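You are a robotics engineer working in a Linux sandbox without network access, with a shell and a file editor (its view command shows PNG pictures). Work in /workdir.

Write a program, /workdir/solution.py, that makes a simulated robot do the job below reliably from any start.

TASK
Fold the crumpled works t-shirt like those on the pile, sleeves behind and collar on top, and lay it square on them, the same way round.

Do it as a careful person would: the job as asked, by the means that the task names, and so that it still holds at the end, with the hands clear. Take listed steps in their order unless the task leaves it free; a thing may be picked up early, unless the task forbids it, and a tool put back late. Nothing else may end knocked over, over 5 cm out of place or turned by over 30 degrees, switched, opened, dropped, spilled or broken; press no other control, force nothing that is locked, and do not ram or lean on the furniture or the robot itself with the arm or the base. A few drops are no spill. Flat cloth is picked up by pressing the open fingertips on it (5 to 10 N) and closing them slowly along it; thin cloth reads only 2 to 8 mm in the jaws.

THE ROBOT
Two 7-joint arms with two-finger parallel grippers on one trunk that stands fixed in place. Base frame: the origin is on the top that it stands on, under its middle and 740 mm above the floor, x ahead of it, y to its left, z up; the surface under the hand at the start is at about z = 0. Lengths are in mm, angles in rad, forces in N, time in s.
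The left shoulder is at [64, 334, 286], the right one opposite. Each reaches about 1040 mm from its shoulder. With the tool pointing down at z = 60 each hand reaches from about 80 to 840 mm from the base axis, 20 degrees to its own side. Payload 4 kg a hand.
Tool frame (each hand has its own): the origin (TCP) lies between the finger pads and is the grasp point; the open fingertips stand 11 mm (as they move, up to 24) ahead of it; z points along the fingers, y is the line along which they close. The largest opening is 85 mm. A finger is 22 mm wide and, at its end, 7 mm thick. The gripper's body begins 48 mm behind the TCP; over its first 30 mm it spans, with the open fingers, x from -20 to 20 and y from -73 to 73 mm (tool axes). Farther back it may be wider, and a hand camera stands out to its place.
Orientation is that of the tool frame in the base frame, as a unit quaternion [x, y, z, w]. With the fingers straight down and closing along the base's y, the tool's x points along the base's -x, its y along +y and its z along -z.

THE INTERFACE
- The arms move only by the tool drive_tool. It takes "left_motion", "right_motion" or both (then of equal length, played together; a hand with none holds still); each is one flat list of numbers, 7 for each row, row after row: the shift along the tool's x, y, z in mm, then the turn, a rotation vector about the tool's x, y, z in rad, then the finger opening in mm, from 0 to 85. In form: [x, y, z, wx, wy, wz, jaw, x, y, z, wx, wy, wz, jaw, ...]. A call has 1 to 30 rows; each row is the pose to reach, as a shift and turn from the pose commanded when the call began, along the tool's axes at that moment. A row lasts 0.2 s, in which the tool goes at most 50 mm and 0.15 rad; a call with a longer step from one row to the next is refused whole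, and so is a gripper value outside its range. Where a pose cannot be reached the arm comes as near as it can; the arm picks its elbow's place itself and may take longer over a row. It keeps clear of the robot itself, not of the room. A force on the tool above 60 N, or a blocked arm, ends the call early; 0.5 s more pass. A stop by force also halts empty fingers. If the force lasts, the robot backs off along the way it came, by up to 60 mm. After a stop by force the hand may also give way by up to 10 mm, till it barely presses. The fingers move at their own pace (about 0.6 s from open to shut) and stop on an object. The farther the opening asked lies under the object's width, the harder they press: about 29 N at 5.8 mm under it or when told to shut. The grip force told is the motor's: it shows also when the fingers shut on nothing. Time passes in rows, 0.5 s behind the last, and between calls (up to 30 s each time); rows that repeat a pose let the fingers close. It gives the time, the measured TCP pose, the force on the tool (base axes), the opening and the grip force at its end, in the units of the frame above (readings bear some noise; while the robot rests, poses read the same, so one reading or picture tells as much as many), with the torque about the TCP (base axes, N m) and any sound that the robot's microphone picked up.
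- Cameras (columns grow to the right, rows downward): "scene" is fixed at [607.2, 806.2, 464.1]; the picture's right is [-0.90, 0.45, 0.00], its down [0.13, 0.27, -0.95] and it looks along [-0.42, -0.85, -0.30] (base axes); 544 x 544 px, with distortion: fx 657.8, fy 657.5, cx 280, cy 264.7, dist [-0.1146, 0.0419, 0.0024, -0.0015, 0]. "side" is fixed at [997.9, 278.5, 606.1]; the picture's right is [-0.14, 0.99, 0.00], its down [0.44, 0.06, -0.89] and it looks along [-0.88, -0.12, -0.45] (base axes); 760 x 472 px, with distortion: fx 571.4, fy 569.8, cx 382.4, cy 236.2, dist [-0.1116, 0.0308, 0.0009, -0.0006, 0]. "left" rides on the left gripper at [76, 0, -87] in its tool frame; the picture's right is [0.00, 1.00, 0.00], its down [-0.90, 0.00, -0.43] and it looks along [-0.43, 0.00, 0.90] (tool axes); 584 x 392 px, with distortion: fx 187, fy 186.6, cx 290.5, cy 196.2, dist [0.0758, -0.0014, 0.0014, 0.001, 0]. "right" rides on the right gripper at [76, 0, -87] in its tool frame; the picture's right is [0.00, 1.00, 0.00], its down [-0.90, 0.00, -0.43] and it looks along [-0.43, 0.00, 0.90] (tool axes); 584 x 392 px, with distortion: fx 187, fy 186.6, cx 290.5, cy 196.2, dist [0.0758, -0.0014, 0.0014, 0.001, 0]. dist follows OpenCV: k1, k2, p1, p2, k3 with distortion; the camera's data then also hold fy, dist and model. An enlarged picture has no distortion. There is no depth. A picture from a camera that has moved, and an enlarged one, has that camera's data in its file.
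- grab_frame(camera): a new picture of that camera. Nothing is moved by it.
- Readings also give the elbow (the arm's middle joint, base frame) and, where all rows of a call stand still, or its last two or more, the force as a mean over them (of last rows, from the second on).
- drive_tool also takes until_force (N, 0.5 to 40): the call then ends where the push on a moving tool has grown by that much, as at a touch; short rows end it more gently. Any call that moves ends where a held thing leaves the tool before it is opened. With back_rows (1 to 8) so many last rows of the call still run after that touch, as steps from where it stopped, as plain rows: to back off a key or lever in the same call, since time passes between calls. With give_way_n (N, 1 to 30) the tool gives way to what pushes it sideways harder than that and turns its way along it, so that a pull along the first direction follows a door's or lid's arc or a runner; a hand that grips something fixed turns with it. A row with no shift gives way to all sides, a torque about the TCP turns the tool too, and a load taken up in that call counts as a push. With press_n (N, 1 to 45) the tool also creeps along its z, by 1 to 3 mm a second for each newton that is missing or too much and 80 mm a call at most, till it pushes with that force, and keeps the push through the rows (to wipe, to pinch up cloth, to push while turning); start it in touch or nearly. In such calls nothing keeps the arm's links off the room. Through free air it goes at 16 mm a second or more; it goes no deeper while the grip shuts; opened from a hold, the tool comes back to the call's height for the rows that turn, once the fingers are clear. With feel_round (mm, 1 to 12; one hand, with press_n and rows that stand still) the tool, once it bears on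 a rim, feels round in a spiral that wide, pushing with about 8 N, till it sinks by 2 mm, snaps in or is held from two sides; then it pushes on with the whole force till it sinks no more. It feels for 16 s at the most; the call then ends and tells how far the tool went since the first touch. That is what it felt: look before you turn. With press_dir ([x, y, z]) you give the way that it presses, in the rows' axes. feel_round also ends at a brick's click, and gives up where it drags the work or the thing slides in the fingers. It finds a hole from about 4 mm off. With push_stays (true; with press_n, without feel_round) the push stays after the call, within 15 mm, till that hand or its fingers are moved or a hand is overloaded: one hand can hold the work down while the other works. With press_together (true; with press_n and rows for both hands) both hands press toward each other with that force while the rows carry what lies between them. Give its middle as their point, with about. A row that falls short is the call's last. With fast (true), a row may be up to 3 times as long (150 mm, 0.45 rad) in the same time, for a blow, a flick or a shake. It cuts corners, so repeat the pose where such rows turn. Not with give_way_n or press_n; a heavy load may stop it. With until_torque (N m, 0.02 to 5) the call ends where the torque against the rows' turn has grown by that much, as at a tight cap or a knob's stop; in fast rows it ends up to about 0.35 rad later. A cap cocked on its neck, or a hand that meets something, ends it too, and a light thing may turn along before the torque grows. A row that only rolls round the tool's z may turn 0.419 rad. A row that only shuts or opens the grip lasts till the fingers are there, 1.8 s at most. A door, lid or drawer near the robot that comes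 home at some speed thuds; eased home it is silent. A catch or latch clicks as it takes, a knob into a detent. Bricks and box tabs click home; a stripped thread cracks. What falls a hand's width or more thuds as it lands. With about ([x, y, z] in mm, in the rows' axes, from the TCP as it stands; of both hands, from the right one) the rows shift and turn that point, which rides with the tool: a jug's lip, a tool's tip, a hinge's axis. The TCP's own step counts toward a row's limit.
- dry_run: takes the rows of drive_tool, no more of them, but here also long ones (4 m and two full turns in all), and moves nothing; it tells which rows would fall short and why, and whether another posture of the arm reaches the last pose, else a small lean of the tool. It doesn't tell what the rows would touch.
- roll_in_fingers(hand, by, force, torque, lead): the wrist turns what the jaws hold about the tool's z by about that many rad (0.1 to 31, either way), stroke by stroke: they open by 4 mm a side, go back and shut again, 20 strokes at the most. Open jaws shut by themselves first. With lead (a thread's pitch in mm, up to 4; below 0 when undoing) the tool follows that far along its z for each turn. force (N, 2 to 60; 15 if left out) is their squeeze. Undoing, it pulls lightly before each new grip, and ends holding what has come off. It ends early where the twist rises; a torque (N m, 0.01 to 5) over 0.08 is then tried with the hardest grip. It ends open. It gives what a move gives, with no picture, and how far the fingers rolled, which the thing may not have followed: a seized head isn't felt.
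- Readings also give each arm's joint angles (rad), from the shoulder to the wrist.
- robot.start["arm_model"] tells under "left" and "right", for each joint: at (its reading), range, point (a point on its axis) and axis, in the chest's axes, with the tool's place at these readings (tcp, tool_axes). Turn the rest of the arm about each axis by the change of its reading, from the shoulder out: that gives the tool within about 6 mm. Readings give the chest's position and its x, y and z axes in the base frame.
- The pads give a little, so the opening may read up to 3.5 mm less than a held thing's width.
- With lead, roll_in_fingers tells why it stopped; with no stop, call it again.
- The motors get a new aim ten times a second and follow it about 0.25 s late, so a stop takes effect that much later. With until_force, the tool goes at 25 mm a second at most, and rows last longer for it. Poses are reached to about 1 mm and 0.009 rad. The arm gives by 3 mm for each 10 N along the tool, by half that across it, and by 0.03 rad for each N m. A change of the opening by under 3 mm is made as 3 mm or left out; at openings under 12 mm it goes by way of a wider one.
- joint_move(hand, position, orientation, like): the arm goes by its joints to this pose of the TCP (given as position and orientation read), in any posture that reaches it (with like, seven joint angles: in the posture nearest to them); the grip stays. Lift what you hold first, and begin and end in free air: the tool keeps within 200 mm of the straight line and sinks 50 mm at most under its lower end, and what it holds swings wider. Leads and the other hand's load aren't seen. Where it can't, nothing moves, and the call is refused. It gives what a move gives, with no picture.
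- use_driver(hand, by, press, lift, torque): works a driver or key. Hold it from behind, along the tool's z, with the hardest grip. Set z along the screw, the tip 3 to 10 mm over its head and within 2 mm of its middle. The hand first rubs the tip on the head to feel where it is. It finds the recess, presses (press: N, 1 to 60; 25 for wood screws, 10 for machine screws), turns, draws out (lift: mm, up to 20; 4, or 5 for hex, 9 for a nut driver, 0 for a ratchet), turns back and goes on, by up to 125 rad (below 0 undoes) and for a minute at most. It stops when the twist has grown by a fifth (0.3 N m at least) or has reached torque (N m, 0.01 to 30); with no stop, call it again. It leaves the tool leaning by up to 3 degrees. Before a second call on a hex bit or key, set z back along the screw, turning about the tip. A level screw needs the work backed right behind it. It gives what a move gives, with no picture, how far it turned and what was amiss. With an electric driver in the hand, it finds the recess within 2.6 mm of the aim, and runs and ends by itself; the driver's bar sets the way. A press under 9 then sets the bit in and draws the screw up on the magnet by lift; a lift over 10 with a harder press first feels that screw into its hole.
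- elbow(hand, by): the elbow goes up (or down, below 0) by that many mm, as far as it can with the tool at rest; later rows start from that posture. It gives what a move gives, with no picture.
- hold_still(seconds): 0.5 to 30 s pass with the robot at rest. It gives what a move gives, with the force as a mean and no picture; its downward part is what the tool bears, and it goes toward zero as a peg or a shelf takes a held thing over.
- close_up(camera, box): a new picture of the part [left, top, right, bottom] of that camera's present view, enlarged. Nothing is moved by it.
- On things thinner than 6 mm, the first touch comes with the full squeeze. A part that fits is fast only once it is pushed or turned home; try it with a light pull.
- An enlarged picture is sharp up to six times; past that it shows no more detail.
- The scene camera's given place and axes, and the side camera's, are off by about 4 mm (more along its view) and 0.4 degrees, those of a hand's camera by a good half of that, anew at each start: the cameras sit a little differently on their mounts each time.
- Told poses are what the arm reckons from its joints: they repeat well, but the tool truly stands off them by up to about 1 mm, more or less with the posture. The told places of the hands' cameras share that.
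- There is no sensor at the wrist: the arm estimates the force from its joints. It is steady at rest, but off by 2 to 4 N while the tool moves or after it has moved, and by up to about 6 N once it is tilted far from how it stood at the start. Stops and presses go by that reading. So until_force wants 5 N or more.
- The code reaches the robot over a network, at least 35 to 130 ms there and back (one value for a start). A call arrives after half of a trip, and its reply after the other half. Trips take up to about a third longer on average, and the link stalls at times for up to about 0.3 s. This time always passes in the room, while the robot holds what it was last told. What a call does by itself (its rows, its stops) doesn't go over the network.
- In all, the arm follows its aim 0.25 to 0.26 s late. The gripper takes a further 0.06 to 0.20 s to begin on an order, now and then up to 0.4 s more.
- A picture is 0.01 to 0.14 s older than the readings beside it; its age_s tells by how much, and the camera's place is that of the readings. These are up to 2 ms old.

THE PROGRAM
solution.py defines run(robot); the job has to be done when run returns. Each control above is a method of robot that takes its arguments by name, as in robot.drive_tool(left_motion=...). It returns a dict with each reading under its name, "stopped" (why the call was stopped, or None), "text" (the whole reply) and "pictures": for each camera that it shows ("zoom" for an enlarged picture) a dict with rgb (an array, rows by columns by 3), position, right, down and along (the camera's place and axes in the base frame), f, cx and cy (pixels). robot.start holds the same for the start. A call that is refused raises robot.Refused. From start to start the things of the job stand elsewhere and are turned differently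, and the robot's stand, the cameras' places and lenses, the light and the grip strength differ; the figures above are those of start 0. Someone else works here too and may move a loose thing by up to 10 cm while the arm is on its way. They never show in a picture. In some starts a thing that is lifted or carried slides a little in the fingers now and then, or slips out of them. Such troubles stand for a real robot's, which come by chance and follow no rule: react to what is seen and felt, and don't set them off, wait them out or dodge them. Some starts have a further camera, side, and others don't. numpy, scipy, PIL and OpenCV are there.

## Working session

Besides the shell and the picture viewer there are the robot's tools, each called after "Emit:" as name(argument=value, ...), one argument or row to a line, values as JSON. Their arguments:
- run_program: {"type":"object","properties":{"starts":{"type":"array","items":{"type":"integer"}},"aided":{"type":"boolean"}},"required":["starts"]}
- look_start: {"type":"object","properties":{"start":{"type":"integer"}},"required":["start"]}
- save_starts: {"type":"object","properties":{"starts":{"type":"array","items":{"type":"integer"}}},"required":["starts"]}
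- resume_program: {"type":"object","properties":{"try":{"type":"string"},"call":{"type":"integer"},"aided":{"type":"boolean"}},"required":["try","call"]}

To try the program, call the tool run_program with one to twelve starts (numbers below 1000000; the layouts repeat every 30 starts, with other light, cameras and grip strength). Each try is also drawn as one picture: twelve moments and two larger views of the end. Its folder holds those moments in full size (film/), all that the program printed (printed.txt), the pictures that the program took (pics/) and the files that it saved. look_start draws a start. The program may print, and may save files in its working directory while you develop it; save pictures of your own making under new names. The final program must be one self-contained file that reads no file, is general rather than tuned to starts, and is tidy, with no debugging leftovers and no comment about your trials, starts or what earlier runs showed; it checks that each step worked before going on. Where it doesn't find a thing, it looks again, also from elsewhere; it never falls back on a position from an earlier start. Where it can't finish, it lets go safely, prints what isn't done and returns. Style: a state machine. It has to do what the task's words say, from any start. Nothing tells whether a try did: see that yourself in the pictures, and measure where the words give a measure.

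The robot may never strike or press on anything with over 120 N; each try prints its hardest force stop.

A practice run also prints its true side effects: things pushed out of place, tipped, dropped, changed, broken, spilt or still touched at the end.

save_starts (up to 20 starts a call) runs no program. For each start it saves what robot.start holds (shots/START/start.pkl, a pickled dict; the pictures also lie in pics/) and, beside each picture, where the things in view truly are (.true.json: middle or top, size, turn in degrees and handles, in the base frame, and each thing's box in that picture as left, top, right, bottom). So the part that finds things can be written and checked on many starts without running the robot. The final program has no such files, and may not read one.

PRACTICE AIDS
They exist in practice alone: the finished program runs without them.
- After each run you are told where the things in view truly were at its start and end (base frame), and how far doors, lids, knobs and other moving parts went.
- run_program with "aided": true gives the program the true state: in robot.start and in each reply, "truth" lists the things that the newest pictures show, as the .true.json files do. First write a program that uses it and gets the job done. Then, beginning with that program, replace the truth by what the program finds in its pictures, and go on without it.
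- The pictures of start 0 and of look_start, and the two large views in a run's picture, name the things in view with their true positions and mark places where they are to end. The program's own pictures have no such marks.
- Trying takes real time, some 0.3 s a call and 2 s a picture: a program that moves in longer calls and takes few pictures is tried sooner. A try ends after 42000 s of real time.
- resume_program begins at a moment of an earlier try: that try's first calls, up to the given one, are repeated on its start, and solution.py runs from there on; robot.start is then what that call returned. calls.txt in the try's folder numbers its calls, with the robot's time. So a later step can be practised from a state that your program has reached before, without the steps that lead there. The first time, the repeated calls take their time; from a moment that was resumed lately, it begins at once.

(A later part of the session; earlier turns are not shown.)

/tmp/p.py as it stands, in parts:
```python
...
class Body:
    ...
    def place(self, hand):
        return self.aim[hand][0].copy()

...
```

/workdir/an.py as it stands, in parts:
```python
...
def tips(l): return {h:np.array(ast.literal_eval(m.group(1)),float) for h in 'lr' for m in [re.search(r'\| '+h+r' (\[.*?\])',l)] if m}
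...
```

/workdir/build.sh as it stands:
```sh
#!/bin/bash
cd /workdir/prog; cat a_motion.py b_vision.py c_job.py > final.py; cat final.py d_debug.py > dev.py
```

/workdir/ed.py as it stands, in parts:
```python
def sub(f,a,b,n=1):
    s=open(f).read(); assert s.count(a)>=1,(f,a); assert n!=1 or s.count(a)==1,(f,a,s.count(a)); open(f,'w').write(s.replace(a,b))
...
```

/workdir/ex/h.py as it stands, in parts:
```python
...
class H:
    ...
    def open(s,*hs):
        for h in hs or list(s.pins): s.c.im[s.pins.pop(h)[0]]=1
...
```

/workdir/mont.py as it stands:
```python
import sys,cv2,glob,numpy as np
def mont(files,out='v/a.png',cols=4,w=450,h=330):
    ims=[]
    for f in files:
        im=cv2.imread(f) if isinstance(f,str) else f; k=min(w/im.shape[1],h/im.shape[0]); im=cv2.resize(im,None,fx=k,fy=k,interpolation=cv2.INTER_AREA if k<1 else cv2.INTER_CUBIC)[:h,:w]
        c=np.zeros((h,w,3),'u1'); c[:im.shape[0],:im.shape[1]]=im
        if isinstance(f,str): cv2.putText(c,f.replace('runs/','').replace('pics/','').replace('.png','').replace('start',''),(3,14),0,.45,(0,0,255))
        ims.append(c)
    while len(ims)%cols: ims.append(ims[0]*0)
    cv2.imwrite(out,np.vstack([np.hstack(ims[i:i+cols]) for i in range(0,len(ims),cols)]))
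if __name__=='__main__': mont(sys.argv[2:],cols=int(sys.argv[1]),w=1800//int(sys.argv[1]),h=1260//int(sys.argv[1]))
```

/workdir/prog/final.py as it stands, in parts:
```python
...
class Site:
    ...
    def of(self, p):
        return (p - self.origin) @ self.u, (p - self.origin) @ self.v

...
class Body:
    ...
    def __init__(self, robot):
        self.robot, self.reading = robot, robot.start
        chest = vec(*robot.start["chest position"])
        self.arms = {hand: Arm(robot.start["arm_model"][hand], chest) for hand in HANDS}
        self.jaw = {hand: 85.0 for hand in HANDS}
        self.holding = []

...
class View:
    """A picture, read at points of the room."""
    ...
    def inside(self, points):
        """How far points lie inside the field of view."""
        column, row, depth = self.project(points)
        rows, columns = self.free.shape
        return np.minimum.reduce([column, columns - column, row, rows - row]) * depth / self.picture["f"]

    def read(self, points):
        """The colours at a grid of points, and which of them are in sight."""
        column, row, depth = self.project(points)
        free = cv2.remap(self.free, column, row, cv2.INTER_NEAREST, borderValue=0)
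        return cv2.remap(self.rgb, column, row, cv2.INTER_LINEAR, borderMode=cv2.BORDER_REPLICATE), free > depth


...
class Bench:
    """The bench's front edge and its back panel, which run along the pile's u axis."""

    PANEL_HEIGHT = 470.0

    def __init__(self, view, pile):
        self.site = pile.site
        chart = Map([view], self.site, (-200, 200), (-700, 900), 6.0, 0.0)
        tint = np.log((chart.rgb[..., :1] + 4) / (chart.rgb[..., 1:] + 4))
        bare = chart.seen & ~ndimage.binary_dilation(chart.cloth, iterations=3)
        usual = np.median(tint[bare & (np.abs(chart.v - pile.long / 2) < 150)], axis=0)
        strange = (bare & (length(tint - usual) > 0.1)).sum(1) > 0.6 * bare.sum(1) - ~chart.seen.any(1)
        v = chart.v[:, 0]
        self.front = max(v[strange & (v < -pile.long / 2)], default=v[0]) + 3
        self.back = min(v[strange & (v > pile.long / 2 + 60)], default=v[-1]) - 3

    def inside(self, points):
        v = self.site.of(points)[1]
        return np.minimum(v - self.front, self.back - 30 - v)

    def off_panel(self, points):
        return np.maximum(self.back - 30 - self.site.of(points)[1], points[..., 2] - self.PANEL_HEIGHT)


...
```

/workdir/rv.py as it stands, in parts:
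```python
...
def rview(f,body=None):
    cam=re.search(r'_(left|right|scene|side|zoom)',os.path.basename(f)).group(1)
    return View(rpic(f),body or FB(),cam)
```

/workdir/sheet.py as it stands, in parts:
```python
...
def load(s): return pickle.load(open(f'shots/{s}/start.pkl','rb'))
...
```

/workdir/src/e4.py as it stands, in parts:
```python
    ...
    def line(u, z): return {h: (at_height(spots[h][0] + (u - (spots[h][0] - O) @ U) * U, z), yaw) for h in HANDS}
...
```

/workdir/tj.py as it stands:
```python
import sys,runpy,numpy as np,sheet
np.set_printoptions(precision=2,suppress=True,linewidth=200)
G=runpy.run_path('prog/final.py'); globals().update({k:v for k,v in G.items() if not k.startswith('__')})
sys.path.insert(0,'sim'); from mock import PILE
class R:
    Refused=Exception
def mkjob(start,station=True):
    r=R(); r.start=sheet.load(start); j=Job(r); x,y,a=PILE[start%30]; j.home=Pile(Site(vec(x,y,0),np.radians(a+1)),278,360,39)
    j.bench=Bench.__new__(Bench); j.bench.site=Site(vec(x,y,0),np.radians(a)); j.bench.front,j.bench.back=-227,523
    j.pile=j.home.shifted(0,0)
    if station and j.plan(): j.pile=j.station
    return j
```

View /workdir/v/a.png

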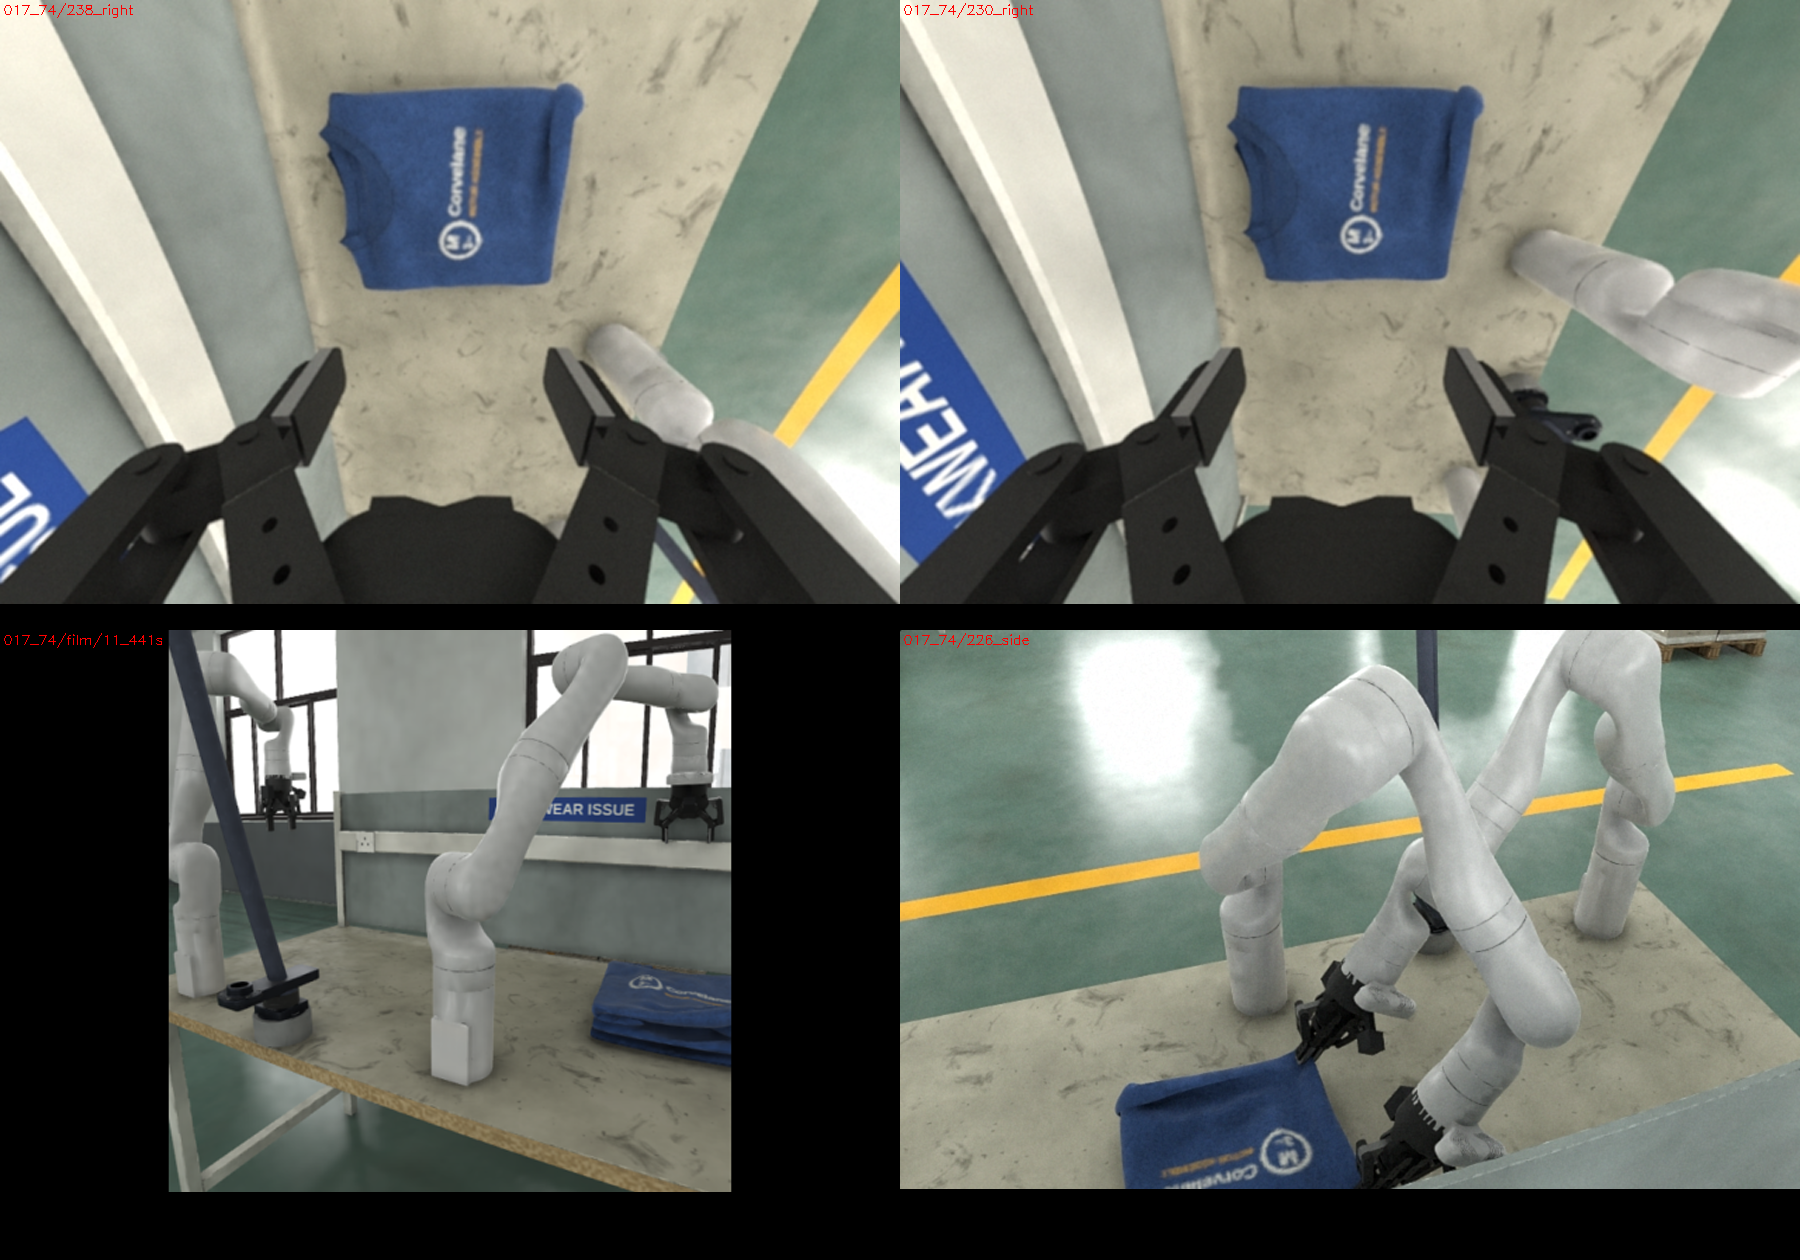

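```bash
cd /workdir; cat rv.py | head -30; python3 - <<'E'
import json,glob,numpy as np,cv2
exec(open('prog/final.py').read())
from mont import mont
def ld(f):
    d=json.load(open(f.replace('.png','.json'))); d['rgb']=cv2.imread(f)[...,::-1]; return d
fs=[f for f in sorted(glob.glob('runs/017_start74/pics/*_right.png')+glob.glob('runs/017_start74/pics/*_left.png'))]
S=[]
for f in fs:
    d=ld(f); p=np.array(d['position']); 
    v=View.__new__(View); v.picture=d; v.place=p; v.rgb=d['rgb'].astype('f4'); v.free=np.full(v.rgb.shape[:2],1e6,'f4')
    x,z=np.meshgrid(np.arange(600,740,.5),np.arange(500,-20,-1.))
    best=None
    for dy in (0,-100,100,-200,200):
        P=np.dstack([x,0*x+p[1]+dy,z]); m=v.inside(P).min()
        if best is None or m>best[0]: best=(m,P)
    if v.inside(np.array([[660,best[1][0,0,1],320],[660,best[1][0,0,1],230.]])).min()>5:
        c,_=v.read(best[1]); im=c.astype('u1')[...,::-1].copy()
        for xx in range(600,740,20): cv2.line(im,((xx-600)*2,0),((xx-600)*2,8),(0,0,255))
        cv2.putText(im,f"{f[-13:-4]} {p[0]:.0f},{p[2]:.0f}",(3,25),0,.5,(0,0,255)); S.append((p,im))
print(len(S)); 
S.sort(key=lambda a:np.arctan2(a[0][2]-300,660-a[0][0]))
I=[s[1] for s in S]; I=[I[0],I[len(I)//3],I[2*len(I)//3],I[-1]]
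av=np.mean([i.astype('f4') for i in I],0).astype('u1')
mont(I+[av],cols=5,w=360,h=670)
E
```

```text
"""real views from run folders"""
import json,cv2,glob,os,re,numpy as np
from tj import *
class FB:
    jaw={'left':85,'right':85}
    def rods(self): return (np.zeros((0,3)),np.zeros((0,3)),np.zeros(0))
def rpic(f):
    f=f.replace('.png',''); p=json.load(open(f+'.json')); p['rgb']=cv2.imread(f+'.png')[...,::-1].copy(); return p
def rview(f,body=None):
    cam=re.search(r'_(left|right|scene|side|zoom)',os.path.basename(f)).group(1)
    return View(rpic(f),body or FB(),cam)
4
```

View /workdir/v/a.png

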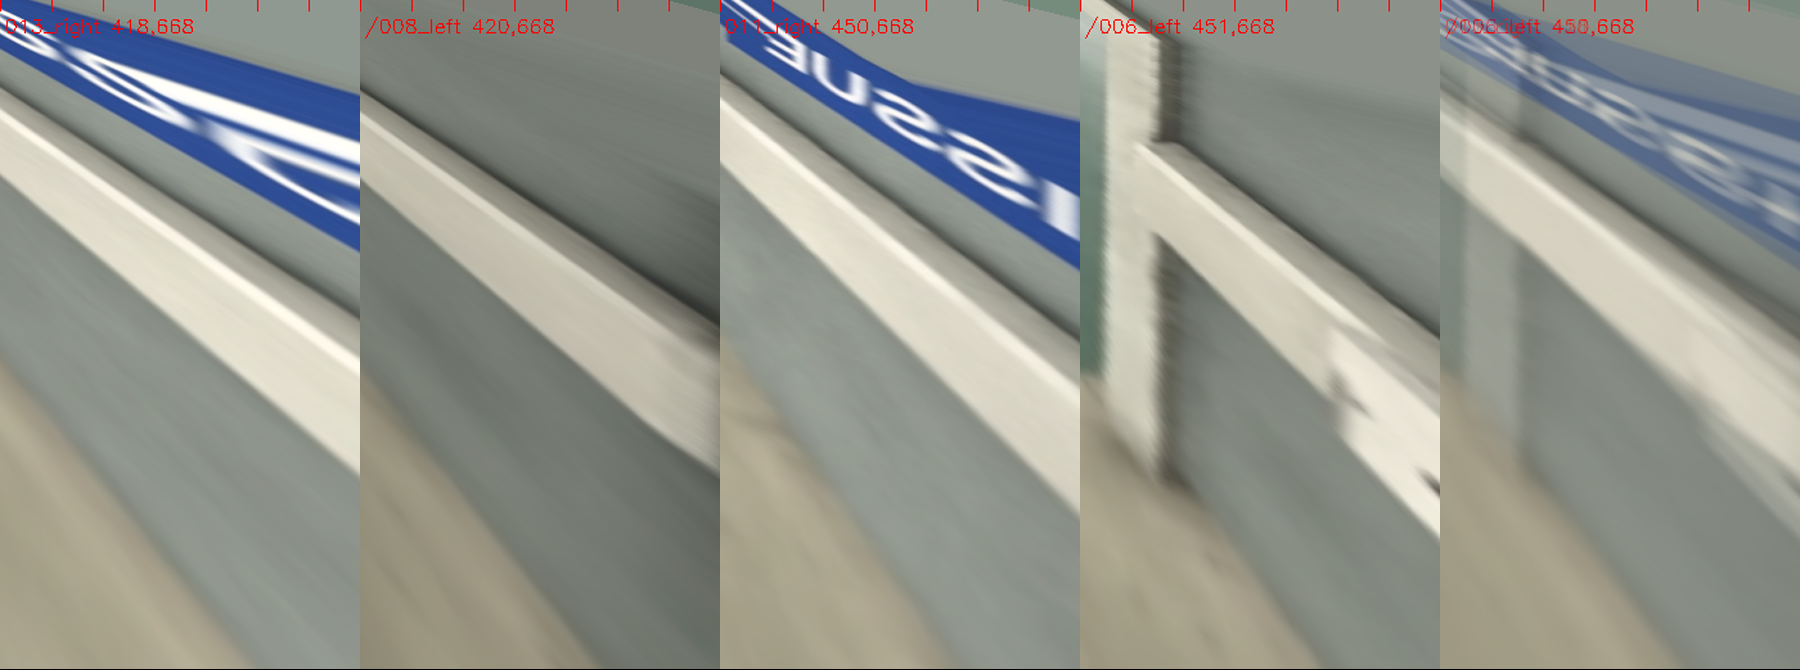

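```bash
cd /workdir; python3 - <<'E'
from rv import *
from mont import mont
I=[]
fs=sorted(glob.glob('runs/017_start74/pics/*_right.png')); print([f[-13:-10] for f in fs])
for f in [fs[k] for k in (1,2,3,4,5,6)]+fs[-2:]:
    v=rview(f); x,y=np.meshgrid(np.arange(600,780,.5),np.arange(-750,-450,1.))
    c,_=v.read(np.dstack([x,y,0*x])); im=c.astype('u1')[...,::-1].copy()
    for xx in range(600,780,20): cv2.line(im,((xx-600)*2,0),((xx-600)*2,14 if xx==700 else 6),(0,0,255))
    cv2.putText(im,f"{f[-13:-10]} {v.place.round()}",(3,35),0,.5,(0,0,255)); I.append(im)
mont(I,cols=4,w=400,h=335)
E
grep -m3 "pic right" runs/017_start74/log.txt | cut -c150-260
```

```text
['000', '011', '013', '016', '022', '030', '044', '057', '065', '070', '080', '098', '114', '124', '140', '156', '165', '180', '200', '213', '230', '238']
6.0, 29.0] -89.0
26.0, 29.0] -89.0
26.0, 29.0] -89.0
```

View /workdir/v/a.png

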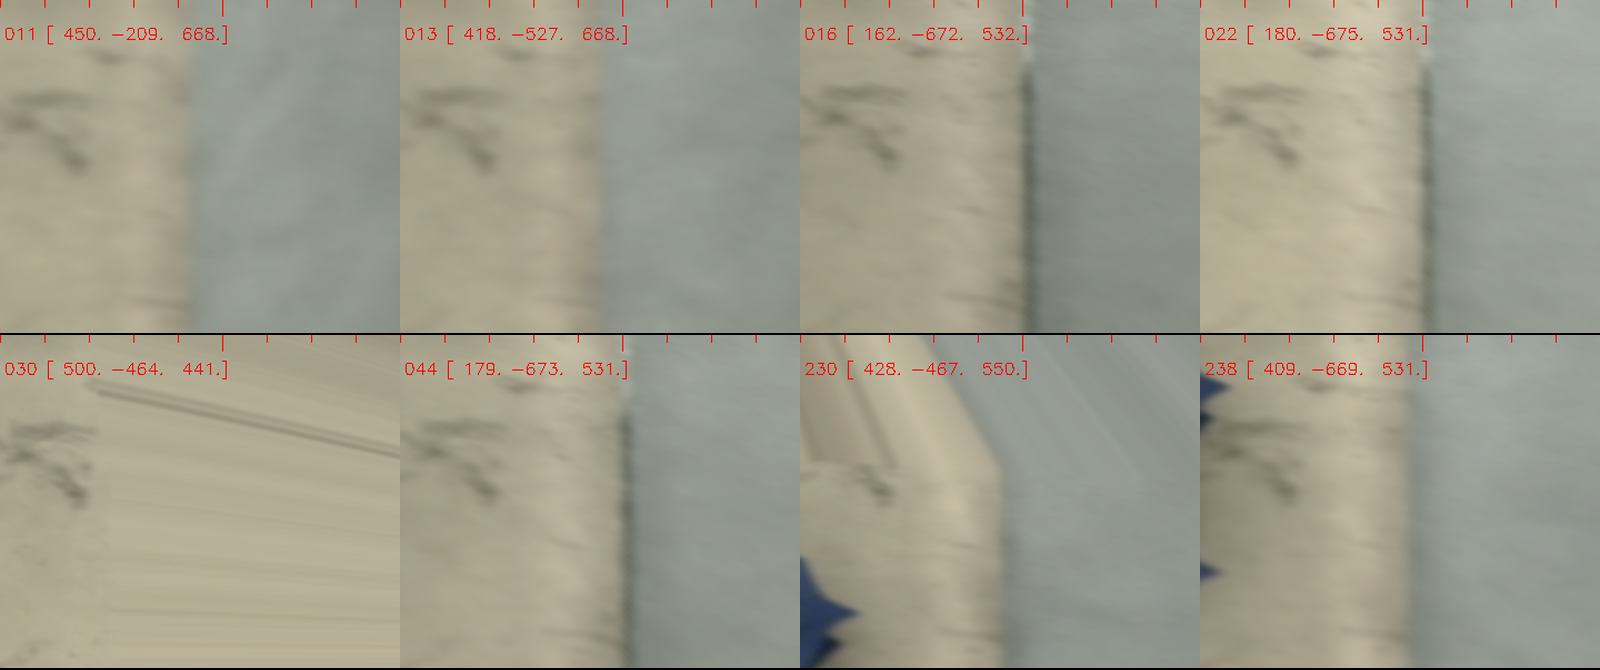

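```bash
cd /workdir; awk '/== pick_up/{c++} c==1' runs/017_start58/log.txt | grep -v "pic " | cut -c1-330 | head -24; echo; awk '/== pick_up/{c++} c==1||c==2' runs/017_start55/log.txt | grep -v "pic " | cut -c1-250 | head -34
```

```text
== pick_up t=52.9 span=None drop=None at=None holding=[] pile=Pile([ 174.32 -627.27],271.2,281x361,39)
  best_spot(<lambda>) -> ([230.   0.   0.], [1. 0. 0.])
   #25 drive 11  t=56.5 real=160 | l [204, 1, 440] w85.2 F[1, 1, -1] q[0.5, 0.2, -0.9, 1.2, 0.2, 1.8, -1.3] | r [426, -464, 331] w85.2 F[0, -1, 2] q[-0.4, 0.2, -0.1, 1.5, 0.0, 1.5, 0.3]
  outmost(<2481>, [-0.46 -0.89  0.  ]) -> ([ 132.   -257.33    0.  ], [0.33 0.95 0.  ])
  outmost(<2481>, [ 0.02 -1.    0.  ]) -> ([ 142.   -257.71    0.  ], [0.08 1.   0.  ])
  outmost(<2481>, [-0.83 -0.56  0.  ]) -> ([  68.67 -169.33    0.  ], [0.76 0.64 0.  ])
  outmost(<2481>, [ 0.5  -0.87  0.  ]) -> ([ 228.4 -230.4    0. ], [-0.59  0.8   0.  ])
  outmost(<2481>, [-1.   -0.09  0.  ]) -> ([  33.6 -109.2    0. ], [1.   0.06 0.  ])
  outmost(<2481>, [ 0.94 -0.34  0.  ]) -> ([ 255.2 -183.2    0. ], [-0.96  0.29  0.  ])
  outmost(<2481>, [-0.82  0.57  0.  ]) -> ([ 40.8 -79.6   0. ], [ 0.82 -0.57  0.  ])
  outmost(<2481>, [0.9  0.43 0.  ]) -> ([235.6 -34.8   0. ], [-0.88 -0.48  0.  ])
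  outmost(<2481>, [-0.16  0.99  0.  ]) -> ([204.4  -1.2   0. ], [-0.28 -0.96  0.  ])
   #30 drive 9  t=60.0 real=176 | l [228, -358, 272] w85.2 F[3, -2, -1] q[1.0, 1.0, -0.9, 0.6, 0.5, 1.5, -0.8]
  outmost(<1751>, [-0.46 -0.89  0.  ]) -> ([ 128.75 -263.91    0.  ], [0.57 0.82 0.  ])
   #32 drive 10  t=62.3 real=184 | l [181, -298, 182] w45.2 F[1, -1, 1] q[1.0, 1.0, -0.9, 1.0, 0.6, 1.3, -0.6]
   #33 elbow 0 {'hand': 'left', 'by': 63.98664424746505} t=64.2 real=190 | l [180, -298, 182] w45.2 F[0, 0, -1] q[1.1, 0.8, -0.4, 1.0, 0.2, 1.2, -0.3] elbow [193.0, 54.0, 574.0] ideal [137.  42. 583.]
   #34 drive 6  t=65.2 real=193 | l [168, -282, 159] w45.2 F[0, -2, 0] q[1.2, 0.8, -0.4, 1.1, 0.2, 1.2, -0.3]
   #35 drive 6  t=65.9 real=195 | l [168, -282, 159] w45.2 F[0, -2, 0] q[1.2, 0.8, -0.4, 1.1, 0.2, 1.2, -0.3]
Set back: the hands did not get there (None)
== recover t=65.9 span=None drop=None at=None holding=[] pile=Pile([ 174.32 -627.27],271.2,281x361,39)
   #36 drive 1  t=67.1 real=198 | l [168, -282, 159] w50.4 F[0, -2, 0] q[1.2, 0.8, -0.4, 1.1, 0.2, 1.2, -0.3] | r [426, -464, 331] w50.4 F[0, -1, 1] q[-0.4, 0.2, -0.1, 1.5, 0.0, 1.5, 0.3]
   #37 drive 2  t=67.9 real=201 | l [167, -282, 164] w50.4 F[1, 0, -1] q[1.2, 0.8, -0.4, 1.1, 0.2, 1.2, -0.3] | r [426, -464, 331] w50.4 F[0, -1, 1] q[-0.4, 0.2, -0.1, 1.5, 0.0, 1.5, 0.3]
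   #38 drive 2  t=68.7 real=204 | l [167, -282, 166] w50.4 F[1, 0, -1] q[1.2, 0.8, -0.4, 1.1, 0.2, 1.2, -0.3] | r [426, -464, 331] w50.4 F[0, -1, 1] q[-0.4, 0.2, -0.1, 1.5, 0.0, 1.5, 0.3]
   #39 drive 2  t=69.5 real=206 | l [167, -282, 165] w50.4 F[1, 0, -1] q[1.2, 0.8, -0.4, 1.1, 0.2, 1.2, -0.3] | r [426, -464, 331] w50.4 F[0, -1, 1] q[-0.4, 0.2, -0.1, 1.5, 0.0, 1.5, 0.3]

== pick_up t=48.0 span=None drop=None at=None holding=[] pile=Pile([ 179.51 -630.17],271.3,281x363,39)
  best_spot(<lambda>) -> ([230.   0.   0.], [1. 0. 0.])
   #21 drive 12  t=51.8 real=142 | l [206, 0, 440] w85.3 F[0, -2, 1] q[0.5, 0.2, -0.9, 1.2, 0.2, 1.8, -1.3] | r [426, -464, 330] w85.3 F[0, 0, -1] q[-0.3, 0.2, 0.0, 1.5, 0.0, 1.5, 0.4]
  outmost(<2679>, [-0.46 -0.89  0.  ]) -> ([  93.  -223.5    0. ], [0.65 0.76 0.  ])
  outmost(<2679>, [ 0.02 -1.    0.  ]) -> ([ 210.   -253.71    0.  ], [-0.18  0.98  0.  ])
  outmost(<2679>, [-0.83 -0.56  0.  ]) -> ([  78.67 -215.33    0.  ], [0.86 0.51 0.  ])
  outmost(<2679>, [ 0.5  -0.87  0.  ]) -> ([ 219.33 -253.33    0.  ], [-0.31  0.95  0.  ])
  outmost(<2679>, [-1.   -0.09  0.  ]) -> ([  77.78 -210.67    0.  ], [0.91 0.41 0.  ])
  outmost(<2679>, [ 0.94 -0.34  0.  ]) -> ([ 290.26 -141.39    0.  ], [-0.96  0.28  0.  ])
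  outmost(<2679>, [-0.82  0.57  0.  ]) -> ([ 93.78 -28.44   0.  ], [ 0.84 -0.55  0.  ])
  outmost(<2679>, [0.9  0.44 0.  ]) -> ([292.89 -88.     0.  ], [-0.95 -0.33  0.  ])
  outmost(<2679>, [-0.16  0.99  0.  ]) -> ([123.56  -5.78   0.  ], [ 0.22 -0.98  0.  ])
   #26 drive 20  t=56.8 real=162 | l [89, -230, 277] w85.3 F[0, 0, 2] q[1.1, 0.9, -1.3, 1.0, 0.9, 1.7, 0.6]
   #27 joint 0 {'hand': 'left'} t=61.6 real=175 | l [89, -230, 277] w85.3 F[0, 0, 2] q[1.5, 0.6, 0.0, 1.0, -0.0, 1.5, 1.1]
   #28 drive 1  t=62.4 real=178 | l [89, -229, 277] w85.3 F[1, 0, 2] q[1.5, 0.6, 0.0, 1.0, -0.0, 1.5, 1.1]
   #29 drive 1  t=63.2 real=181 | l [89, -230, 277] w85.3 F[0, 0, 2] q[1.5, 0.6, 0.0, 1.0, -0.0, 1.5, 1.1]
Set back: the hands did not get there (None)
== recover t=63.2 span=None drop=None at=None holding=[] pile=Pile([ 179.51 -630.17],271.3,281x363,39)
   #30 drive 1  t=64.4 real=184 | l [89, -229, 277] w50.3 F[0, 0, 2] q[1.5, 0.6, 0.0, 1.0, -0.0, 1.5, 1.1] | r [426, -464, 330] w50.0 F[0, 0, -1] q[-0.3, 0.2, 0.0, 1.5, 0.0, 1.5, 0.4]
   #31 drive 1  t=65.2 real=186 | l [89, -229, 277] w50.3 F[0, 0, 2] q[1.5, 0.6, 0.0, 1.0, -0.0, 1.5, 1.1] | r [426, -464, 330] w50.0 F[0, 0, -1] q[-0.3, 0.2, 0.0, 1.5, 0.0, 1.5, 0.4]
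== pick_up t=65.2 span=None drop=None at=None holding=[] pile=Pile([ 179.51 -630.17],271.3,281x363,39)
  best_spot(<lambda>) -> ([230.   0.   0.], [1. 0. 0.])
   #32 drive 19  t=69.6 real=199 | l [206, -1, 441] w85.3 F[-1, -1, 0] q[1.6, 0.1, 0.5, 1.2, -0.1, 1.8, -1.1] | r [426, -464, 330] w85.3 F[0, 1, 0] q[-0.3, 0.2, 0.0, 1.5, -0.0, 1.5, 0.4]
  outmost(<2679>, [-0.46 -0.89  0.  ]) -> ([  89.14 -221.71    0.  ], [0.7  0.72 0.  ])
  outmost(<2679>, [ 0.02 -1.    0.  ]) -> ([ 212.   -253.67    0.  ], [-0.17  0.99  0.  ])
  outmost(<2679>, [-0.83 -0.56  0.  ]) -> ([  78.67 -215.33    0.  ], [0.86 0.52 0.  ])
  outmost(<2679>, [ 0.5  -0.87  0.  ]) -> ([ 219.33 -253.33    0.  ], [-0.27  0.96  0.  ])
  outmost(<2679>, [-1.   -0.09  0.  ]) -> ([  77.78 -210.67    0.  ], [0.91 0.42 0.  ])
  outmost(<2679>, [ 0.94 -0.34  0.  ]) -> ([ 297.78 -126.22    0.  ], [-1.   0.1  0. ])
  outmost(<2679>, [-0.82  0.57  0.  ]) -> ([ 93.78 -28.44   0.  ], [ 0.84 -0.55  0.  ])
  outmost(<2679>, [0.9  0.44 0.  ]) -> ([ 304. -105.    0.], [-0.98 -0.18  0.  ])
  outmost(<2679>, [-0.16  0.99  0.  ]) -> ([123.56  -5.78   0.  ], [ 0.22 -0.98  0.  ])
   #37 drive 12  t=73.1 real=212 | l [214, -274, 270] w85.3 F[1, 0, 1] q[1.4, 0.8, 0.2, 0.6, -0.2, 1.7, 0.3]
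  outmost(<12528>, [ 0.02 -1.    0.  ]) -> ([ 197.04 -237.73    0.  ], [-0.21  0.98  0.  ])
```

```bash
cd /workdir; cat tj.py; cat t15.py; cat t6.py; cat t12.py
```

```text
import sys,runpy,numpy as np,sheet
np.set_printoptions(precision=2,suppress=True,linewidth=200)
G=runpy.run_path('prog/final.py'); globals().update({k:v for k,v in G.items() if not k.startswith('__')})
sys.path.insert(0,'sim'); from mock import PILE
class R:
    Refused=Exception
def mkjob(start,station=True):
    r=R(); r.start=sheet.load(start); j=Job(r); x,y,a=PILE[start%30]; j.home=Pile(Site(vec(x,y,0),np.radians(a+1)),278,360,39)
    j.bench=Bench.__new__(Bench); j.bench.site=Site(vec(x,y,0),np.radians(a)); j.bench.front,j.bench.back=-227,523
    j.pile=j.home.shifted(0,0)
    if station and j.plan(): j.pile=j.station
    return j
from tj import *
j=mkjob(int(sys.argv[1]),False); self=j; home=j.home
for v in (210,250,280):
  for u in range(-450,-150,25):
    pile=home.shifted(u,v)
    sides=[min(self.ease_of(self.side_fold_ways(pile.shifted(slack, 0), hands)) for slack in (-20, 20)) for hands in (HANDS, HANDS[::-1])]
    def merit(ways, site): return min(self.ease_of(ways), self.clear(site.at(np.linspace(-1, 1, 5) * Shirt.HALF_BODY, 0)).min(), 99)
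    spread, hem_at = max((merit(self.spread_ways(site), site) - i, (0, along)) for i, along in enumerate((-171, -215, -260)) for site in [pile.site.shifted(0, along)])
    halve, fold_at = max((merit(self.half_fold_ways(site), site) - i - k, (aside, along)) for i, aside in enumerate(range(-140, -341, -40)) for k, along in enumerate((-190, -215, -240)) for site in [pile.site.shifted(aside, along)])
    print(u,v,'sides',np.round(sides),'lane %.0f %.0f'%(self.lane(home, v * home.site.v), self.lane(pile, -u * home.site.u)),'spread %.0f'%spread,hem_at,'half %.0f'%halve,fold_at)
from tj import *
for s in map(int,sys.argv[1:]):
    j=mkjob(s); self=j; print(s,np.round(j.home.site.of(j.station.site.origin)))
    for name,pile,goal,free in (('out',j.home,j.station.site,[other(j.hands_along(j.home.site.u)[0])]),('back',j.station,j.home.site,HANDS)):
        pile=pile.shifted(0,0); j.pile=pile
        idle={h:self.waiting(h) if h in free else self.dangling(h,vec(450,SIDE[h]*50,850)) for h in HANDS}
        while length(goal.origin-pile.site.origin)>25:
            rest=goal.origin-pile.site.origin
            legs = [(np.sign(rest @ axis) * axis, abs(rest @ axis), size / 2) for axis, size in ((goal.u, pile.width), (goal.v, pile.long))]
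            way, distance, half = max(legs, key=lambda leg: (self.lane(pile, leg[1] * leg[0]) > 0, leg[1]))
            aside = rest - distance * way
            start, shift = pile.site.origin - (half + 13) * way, distance * way + unit(aside) * min(length(aside), 0.1 * distance)
            strokes = [(hand, self.stroke(hand, start, way, shift, tilt, roll),tilt,roll)
                       for hand in sorted(free, key=lambda hand: length(start + shift / 2 - self.arms[hand].shoulder))
                       for tilt, roll in ((0.4 * (way @ unit(pile.site.origin) > 0.3), 0), (0, 0), (-0.12, 0), (-0.12, PI))]
            hand,poses,tilt,roll = max(strokes, key=lambda stroke: min(20, *(self.ease({**idle, stroke[0]: wish}) for wish in stroke[1])))
            lean=[round(float(np.degrees(np.arcsin(j.arms[hand].stance(w)[0][:,2]@way)))) for w in poses]
            print('  ',name,np.round(j.home.site.of(j.home.site.origin+shift)),hand,tilt,round(roll,1),[round(self.ease({**idle,hand:w})) for w in poses],'lean',lean,'lane %.0f'%self.lane(pile,shift))
            pile=Pile(Site(pile.site.origin+shift,goal.angle),278,360,39)
from tj import *
import time
for s in map(int,sys.argv[1:]):
    t=time.time(); j=mkjob(s); self=j
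    print(s,'station',np.round(j.home.site.of(j.station.site.origin)), j.hem_at, j.fold_at, j.side_hands,'plan %.1fs'%(time.time()-t))
    site=j.pile.site
    print('   spread %.0f half %.0f sides %.0f'%(j.ease_of(j.spread_ways(site.shifted(*j.hem_at))), j.ease_of(j.half_fold_ways(site.shifted(*j.fold_at))), j.ease_of(j.side_fold_ways(j.pile,j.side_hands))))
    for holder in HANDS:
      taker=other(holder)
      for hung in (760,520):
        self.hung=hung
        def trail(points, way):
            return points - 160 * way + (self.hung + 85) * UP, points + 390 * way + max(self.hung - 270, 130) * UP
        m=lambda points, way: [
            self.room(points), self.room(points + 130 * way), self.reach(taker, points) + 70,
            *(np.minimum(self.headroom(holder, tip) + 60, self.bench.off_panel(tip) - 30) for tip in trail(points, way)),
            length(points - 160 * way - at_height(self.arms[taker].shoulder, 0)) - 140]
        spot, way = self.best_spot(m, SIDE[holder] * np.arange(0.9, 2.0, 0.1))
        out=[]
        for tw in (2.1,2.1+2*PI/3,2.1+4*PI/3):
          self.twist=tw
          start,end=trail(spot,way); start=self.dangling(holder,start)
          end=pose(end, start[3] + self.arms[holder].outward(end) - self.arms[holder].outward(start))
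          out.append((round(self.ease({holder:start,taker:self.waiting(taker)})), round(self.ease({holder:end,taker:self.waiting(taker)})), round(self.ease({holder:end,taker:self.facing(taker,spot,-way)}))))
        print('   ',holder,hung,spot[:2],'%.1f'%bearing(way),np.round(m(spot,way)),out)
```

```bash
cd /workdir; cat ed.py; cat t11b.py; cat ev1.py | head -40; ls runs | sed 's/_start.*//' | sort | uniq -c | tail -8
```

```text
def sub(f,a,b,n=1):
    s=open(f).read(); assert s.count(a)>=1,(f,a); assert n!=1 or s.count(a)==1,(f,a,s.count(a)); open(f,'w').write(s.replace(a,b))
def block(f,start,end,new):
    s=open(f).read(); i=s.index(start); j=s.index(end,i+1); open(f,'w').write(s[:i]+new+s[j:])
A,B,C,D='prog/a_motion.py','prog/b_vision.py','prog/c_job.py','prog/d_debug.py'
from t11 import *
for s in map(int,sys.argv[1:]):
    j=mkjob(s); print(s)
    for h in HANDS:
        kw=dict(span=765,drop=390,lobe=SIDE[h]*140)
        sleeve(j,h,**kw); sleeve(j,h,angles=np.arange(-0.5,0.51,0.1),extra=30,**kw)
from an import *
class RB(Body):
    def __init__(s,j,T):
        s.arms=j.arms; s.T=T; s.jaw={'left':0,'right':0}
    def rods(s):
        links=[]
        for h in HANDS:
            w=pose(s.T[h[0]],s.arms[h].outward(s.T[h[0]])); ax,el,_,_=s.arms[h].stance(w); links.append(s.arms[h].links(w[:3],ax,el))
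        return (*np.concatenate([*links,Body.MAST],axis=1),np.r_[Arm.RADII,Arm.RADII,Body.MAST_RADII])
def cases(run,starts,state,marker):
    for s in starts:
        j=mkjob(s%30); ev=parse(run,s); T={}; last={}; st=None
        for l in open(f'runs/{run}_start{s}/log.txt'):
            if l.startswith('== '):
                st=l.split()[1]; head=l; m=re.search(r'pile=Pile\(\[(.*?)\],(.*?),',l)
                if m: pile=Pile(Site(vec(*nums(m.group(1)),0),np.radians(float(m.group(2)))))
            if l.startswith('  refit') and 'Pile(' in l:
                m=re.search(r'Pile\(\[(.*?)\],(.*?),',l); pile=Pile(Site(vec(*nums(m.group(1)),0),np.radians(float(m.group(2)))))
            T.update(tips(l))
            m=re.match(r'\s+#(\d+) pic (\w+)',l)
            if m: last[m.group(2)]=[e for e in ev if e['call']==int(m.group(1))][0]
            if st==state and l.startswith(marker): yield s,j,dict(T),dict(last),pile,head
def plane(view,pile,site,long,top):
    z,v=np.mgrid[top:0:-5,-long:long+1:5]; P=site.at(0*v,v,z); c,seen=view.read(P); ok=pile.off_sight(view.place,P)>15
    return z,v,c,seen,ok
if __name__=='__main__':
    ims=[]
    for s,j,T,last,pile,head in cases('011',(7,8,9,12,13,15,18,0,1,23,2),'examine','  lower_edge'):
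        e=last['scene']; site=Site((T['l']+T['r'])/2,bearing(T['l']-T['r'])-PI/2); view=rview(e['f'],RB(j,T))
        z,v,c,seen,ok=plane(view,pile,site,420,600); im=np.clip(c*1.4,0,255).astype('u1')[...,::-1].copy(); im[~seen]//=3; im[~ok,2]=160
        im=cv2.resize(im,None,fx=2,fy=2); tr=[x['tr'] for x in last.values() if x['tr'] and x['call']>=e['call']]
        for nm,p in zip(['H0','H1','S2','S3'],tr[0]['C'] if tr else []):
            q=(int((site.of(p)[1]+420)/2.5),int((600-p[2])/2.5)); cv2.circle(im,q,2,(0,255,0),-1); cv2.putText(im,f'{nm} {site.of(p)[0]:.0f}',q,0,.35,(0,255,0))
        cv2.putText(im,f"{s}.{e['n']} {length(T['l']-T['r']):.0f}",(3,235),0,.5,(0,0,255),2); ims.append(im)
    mont(ims,cols=5,w=338,h=240)
      1 008
     12 009
      9 010
     12 011
     12 013
     12 014
      1 015
     12 017
```

```bash
cd /workdir; cat > pn.py <<'E'
from an import *
import collections
for run in sys.argv[1:]:
  for d in sorted(glob.glob(f'runs/{run}_start*')):
    s=int(d.split('start')[1]); j=mkjob(s%30,False); st=None; best={}
    for l in open(d+'/log.txt'):
        if l.startswith('== '): st=l.split()[1]
        for k,p in tips(l).items():
            v=j.bench.site.of(p)[1]
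            if p[2]<480 and v>385: best[st]=max(best.get(st,(0,)),(round(v),int(p[2]),k))
    print(run,s,s%30,best)
E
python3 pn.py 014 017
```

```text
014 40 10 {}
014 44 14 {'spread': (444, 75, 'r'), 'fold_across': (432, 407, 'r')}
014 46 16 {'take_lowest': (404, 451, 'l'), 'take_sleeve': (482, 390, 'l')}
014 60 0 {}
014 61 1 {}
014 62 2 {}
014 67 7 {}
014 68 8 {}
014 69 9 {}
014 71 11 {}
014 72 12 {}
014 83 23 {}
017 106 16 {'take_sleeve': (407, 433, 'l')}
017 55 25 {'spread': (451, 73, 'r'), 'fold_across': (440, 416, 'r'), 'return_pile': (424, 260, 'r')}
017 58 28 {}
017 64 4 {}
017 70 10 {}
017 74 14 {'spread': (457, 74, 'r'), 'fold_across': (424, 417, 'r'), 'return_pile': (476, 222, 'r'), 'finish': (472, 321, 'r')}
017 76 16 {'take_lowest': (409, 6, 'l'), 'examine': (445, 340, 'l')}
017 90 0 {}
017 91 1 {}
017 92 2 {}
017 97 7 {}
017 98 8 {}
```

```bash
cd /workdir; python3 - <<'E'
from ed import *
sub(B,'''    """The bench's front edge and its back panel, which run along the pile's u axis."""

    PANEL_HEIGHT = 470.0
''','''    """The bench's front edge and its back panel with the trunking on it, which run along the pile's u axis."""

    PANEL_HEIGHT = 490.0
    PANEL_PROFILE = (220, 270, 350, 400), (28, 56, 56, 28)   # heights, and how far it stands before the back edge there
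''')
sub(B,'''        return np.maximum(self.back - 30 - self.site.of(points)[1], points[..., 2] - self.PANEL_HEIGHT)''',
'''        z = points[..., 2]
        return np.maximum(self.back - np.interp(z, *self.PANEL_PROFILE) - self.site.of(points)[1], z - self.PANEL_HEIGHT)''')
E
./build.sh; sed -i 's/for v in (210,250,280)/for v in (190,210,230,250)/; s/range(-450,-150,25)/range(-350,-150,25)/' t15.py; python3 t15.py 14; python3 -c "
from tj import *
for s in (10,14,25,28,16): print(s,PILE[s])"
```

```text
-350 190 sides [ -10. -354.] lane 109 72 spread 50 (0, -215) half 64 (-220, -190)
-325 190 sides [  -7. -438.] lane 109 72 spread 40 (0, -215) half 63 (-260, -190)
-300 190 sides [  -6. -515.] lane 109 72 spread 36 (0, -215) half 62 (-300, -190)
-275 190 sides [   4. -570.] lane 109 72 spread 39 (0, -215) half 62 (-300, -190)
-250 190 sides [   2. -616.] lane 109 72 spread 48 (0, -215) half 61 (-340, -190)
-225 190 sides [   0. -620.] lane 109 72 spread 44 (0, -215) half 61 (-340, -190)
-200 190 sides [  -1. -619.] lane 109 72 spread 37 (0, -215) half 51 (-340, -190)
-175 190 sides [  -9. -617.] lane 109 72 spread 36 (0, -215) half 61 (-140, -190)
-350 210 sides [ -13. -243.] lane 109 92 spread 42 (0, -215) half 63 (-260, -215)
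-325 210 sides [ -11. -321.] lane 109 92 spread 41 (0, -215) half 67 (-260, -215)
-300 210 sides [  -7. -394.] lane 109 92 spread 41 (0, -215) half 64 (-300, -215)
-275 210 sides [   9. -441.] lane 109 92 spread 40 (0, -215) half 61 (-340, -215)
-250 210 sides [   9. -482.] lane 109 92 spread 40 (0, -215) half 65 (-340, -215)
-225 210 sides [   8. -489.] lane 109 92 spread 40 (0, -215) half 55 (-340, -215)
-200 210 sides [   7. -488.] lane 109 92 spread 39 (0, -215) half 45 (-340, -215)
-175 210 sides [   2. -485.] lane 109 92 spread 39 (0, -215) half 57 (-140, -215)
-350 230 sides [ -11. -125.] lane 109 112 spread 45 (0, -260) half 57 (-260, -240)
-325 230 sides [ -15. -205.] lane 109 112 spread 34 (0, -260) half 61 (-260, -240)
-300 230 sides [  -7. -269.] lane 109 112 spread 30 (0, -260) half 58 (-300, -240)
-275 230 sides [   9. -313.] lane 109 112 spread 33 (0, -260) half 55 (-340, -240)
-250 230 sides [  14. -347.] lane 109 112 spread 43 (0, -260) half 59 (-340, -240)
-225 230 sides [  14. -355.] lane 109 112 spread 39 (0, -260) half 49 (-340, -240)
-200 230 sides [  14. -354.] lane 109 112 spread 31 (0, -260) half 46 (-140, -215)
-175 230 sides [  11. -349.] lane 109 112 spread 30 (0, -260) half 51 (-140, -240)
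-350 250 sides [-14.  -7.] lane 109 132 spread 46 (0, -260) half 52 (-180, -240)
-325 250 sides [-19. -85.] lane 109 132 spread 45 (0, -260) half 51 (-220, -240)
-300 250 sides [  -6. -142.] lane 109 132 spread 45 (0, -260) half 51 (-220, -240)
-275 250 sides [  11. -186.] lane 109 132 spread 44 (0, -260) half 50 (-260, -240)
-250 250 sides [  21. -210.] lane 109 132 spread 44 (0, -260) half 50 (-260, -240)
-225 250 sides [  20. -218.] lane 109 132 spread 44 (0, -260) half 49 (-300, -240)
-200 250 sides [  21. -217.] lane 109 132 spread 43 (0, -260) half 48 (-340, -240)
-175 250 sides [  19. -212.] lane 109 132 spread 43 (0, -260) half 49 (-140, -240)
10 (127, -576, -90)
14 (177, -626, -90)
25 (177, -626, -90)
28 (177, -626, -90)
16 (426, -459, -45)
```

```bash
cd /workdir; for f in runs/01[347]_start*/log.txt; do awk -v f=$f '/^== /{st=$2} /STOP/ && !/as much as was asked/{print f, st, substr($0,12,120)}' $f; done | sed 's/runs\///; s/\/log.txt//' | cut -c1-170; grep -h "Set back\|folded again" runs/01[347]_start*/log.txt | cut -c1-100 | sort | uniq -c
```

```text
013_start53 take_lowest stopped in row 2 (left hand): the held thing left the tool; the commanded pose is now the measured one
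013_start53 return_pile stopped in row 2 (left hand): the held thing left the tool; the commanded pose is now the measured one
014_start44 return_pile stopped in row 2 (left hand): the force on the tool passed its limit at 60 N (the readings are from after the stop); the
014_start44 return_pile stopped in row 6 (left hand): the arm was blocked (hand on the other arm); the commanded pose is now the measured one
014_start44 return_pile stopped in row 2 (left hand): the arm was blocked (hand on the other arm); the commanded pose is now the measured one
014_start44 return_pile stopped in row 2 (left hand): the arm was blocked (hand on the other arm); the commanded pose is now the measured one
014_start44 finish stopped in row 4 (left hand): the arm was blocked (hand on the other arm); the commanded pose is now the measured one
014_start44 finish stopped in row 4 (left hand): the arm was blocked (hand on the other arm); the commanded pose is now the measured one
014_start44 finish stopped in row 4 (left hand): the arm was blocked (hand on the other arm); the commanded pose is now the measured one
014_start46 take_sleeve stopped in row 6 (left hand): the force on the tool passed its limit at 64 N (the readings are from after the stop); the
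014_start46 take_sleeve stopped in row 3 (left hand): the force on the tool passed its limit at 64 N (the readings are from after the stop); the
014_start46 examine stopped in row 6 (left hand): the held thing left the tool; the commanded pose is now the measured one
014_start61 return_pile stopped in row 2 (left hand): the held thing left the tool; the commanded pose is now the measured one
017_start74 return_pile stopped in row 4 (right hand): the force on the tool passed its limit at 94 N (the readings are from after the stop); th
017_start74 return_pile stopped in row 3 (right hand): the force on the tool passed its limit at 75 N (the readings are from after the stop); th
017_start74 return_pile stopped in row 3 (right hand): the force on the tool passed its limit at 74 N (the readings are from after the stop); th
017_start76 examine stopped in row 15 (left hand): the arm was blocked (hand on something outside); the commanded pose is now the measured o
017_start76 examine stopped in row 5 (left hand): the arm was blocked (hand on something outside); the commanded pose is now the measured on
     25 Set back: no shirt hangs from the hands
      1 Set back: the cloth slipped out of the fingers
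      1 Set back: the cross fold lies at the wrong place
     14 Set back: the hands did not get there (None)
      1 Set back: the hands did not get there (stopped in row 2 (left hand): the arm was blocked (hand on th
      1 Set back: the hands did not get there (stopped in row 3 (right hand): the force on the tool passed i
      1 Set back: the hands did not get there (stopped in row 4 (left hand): the arm was blocked (hand on th
      2 Set back: the pile does not show where it was
      4 To be folded again: forced
```

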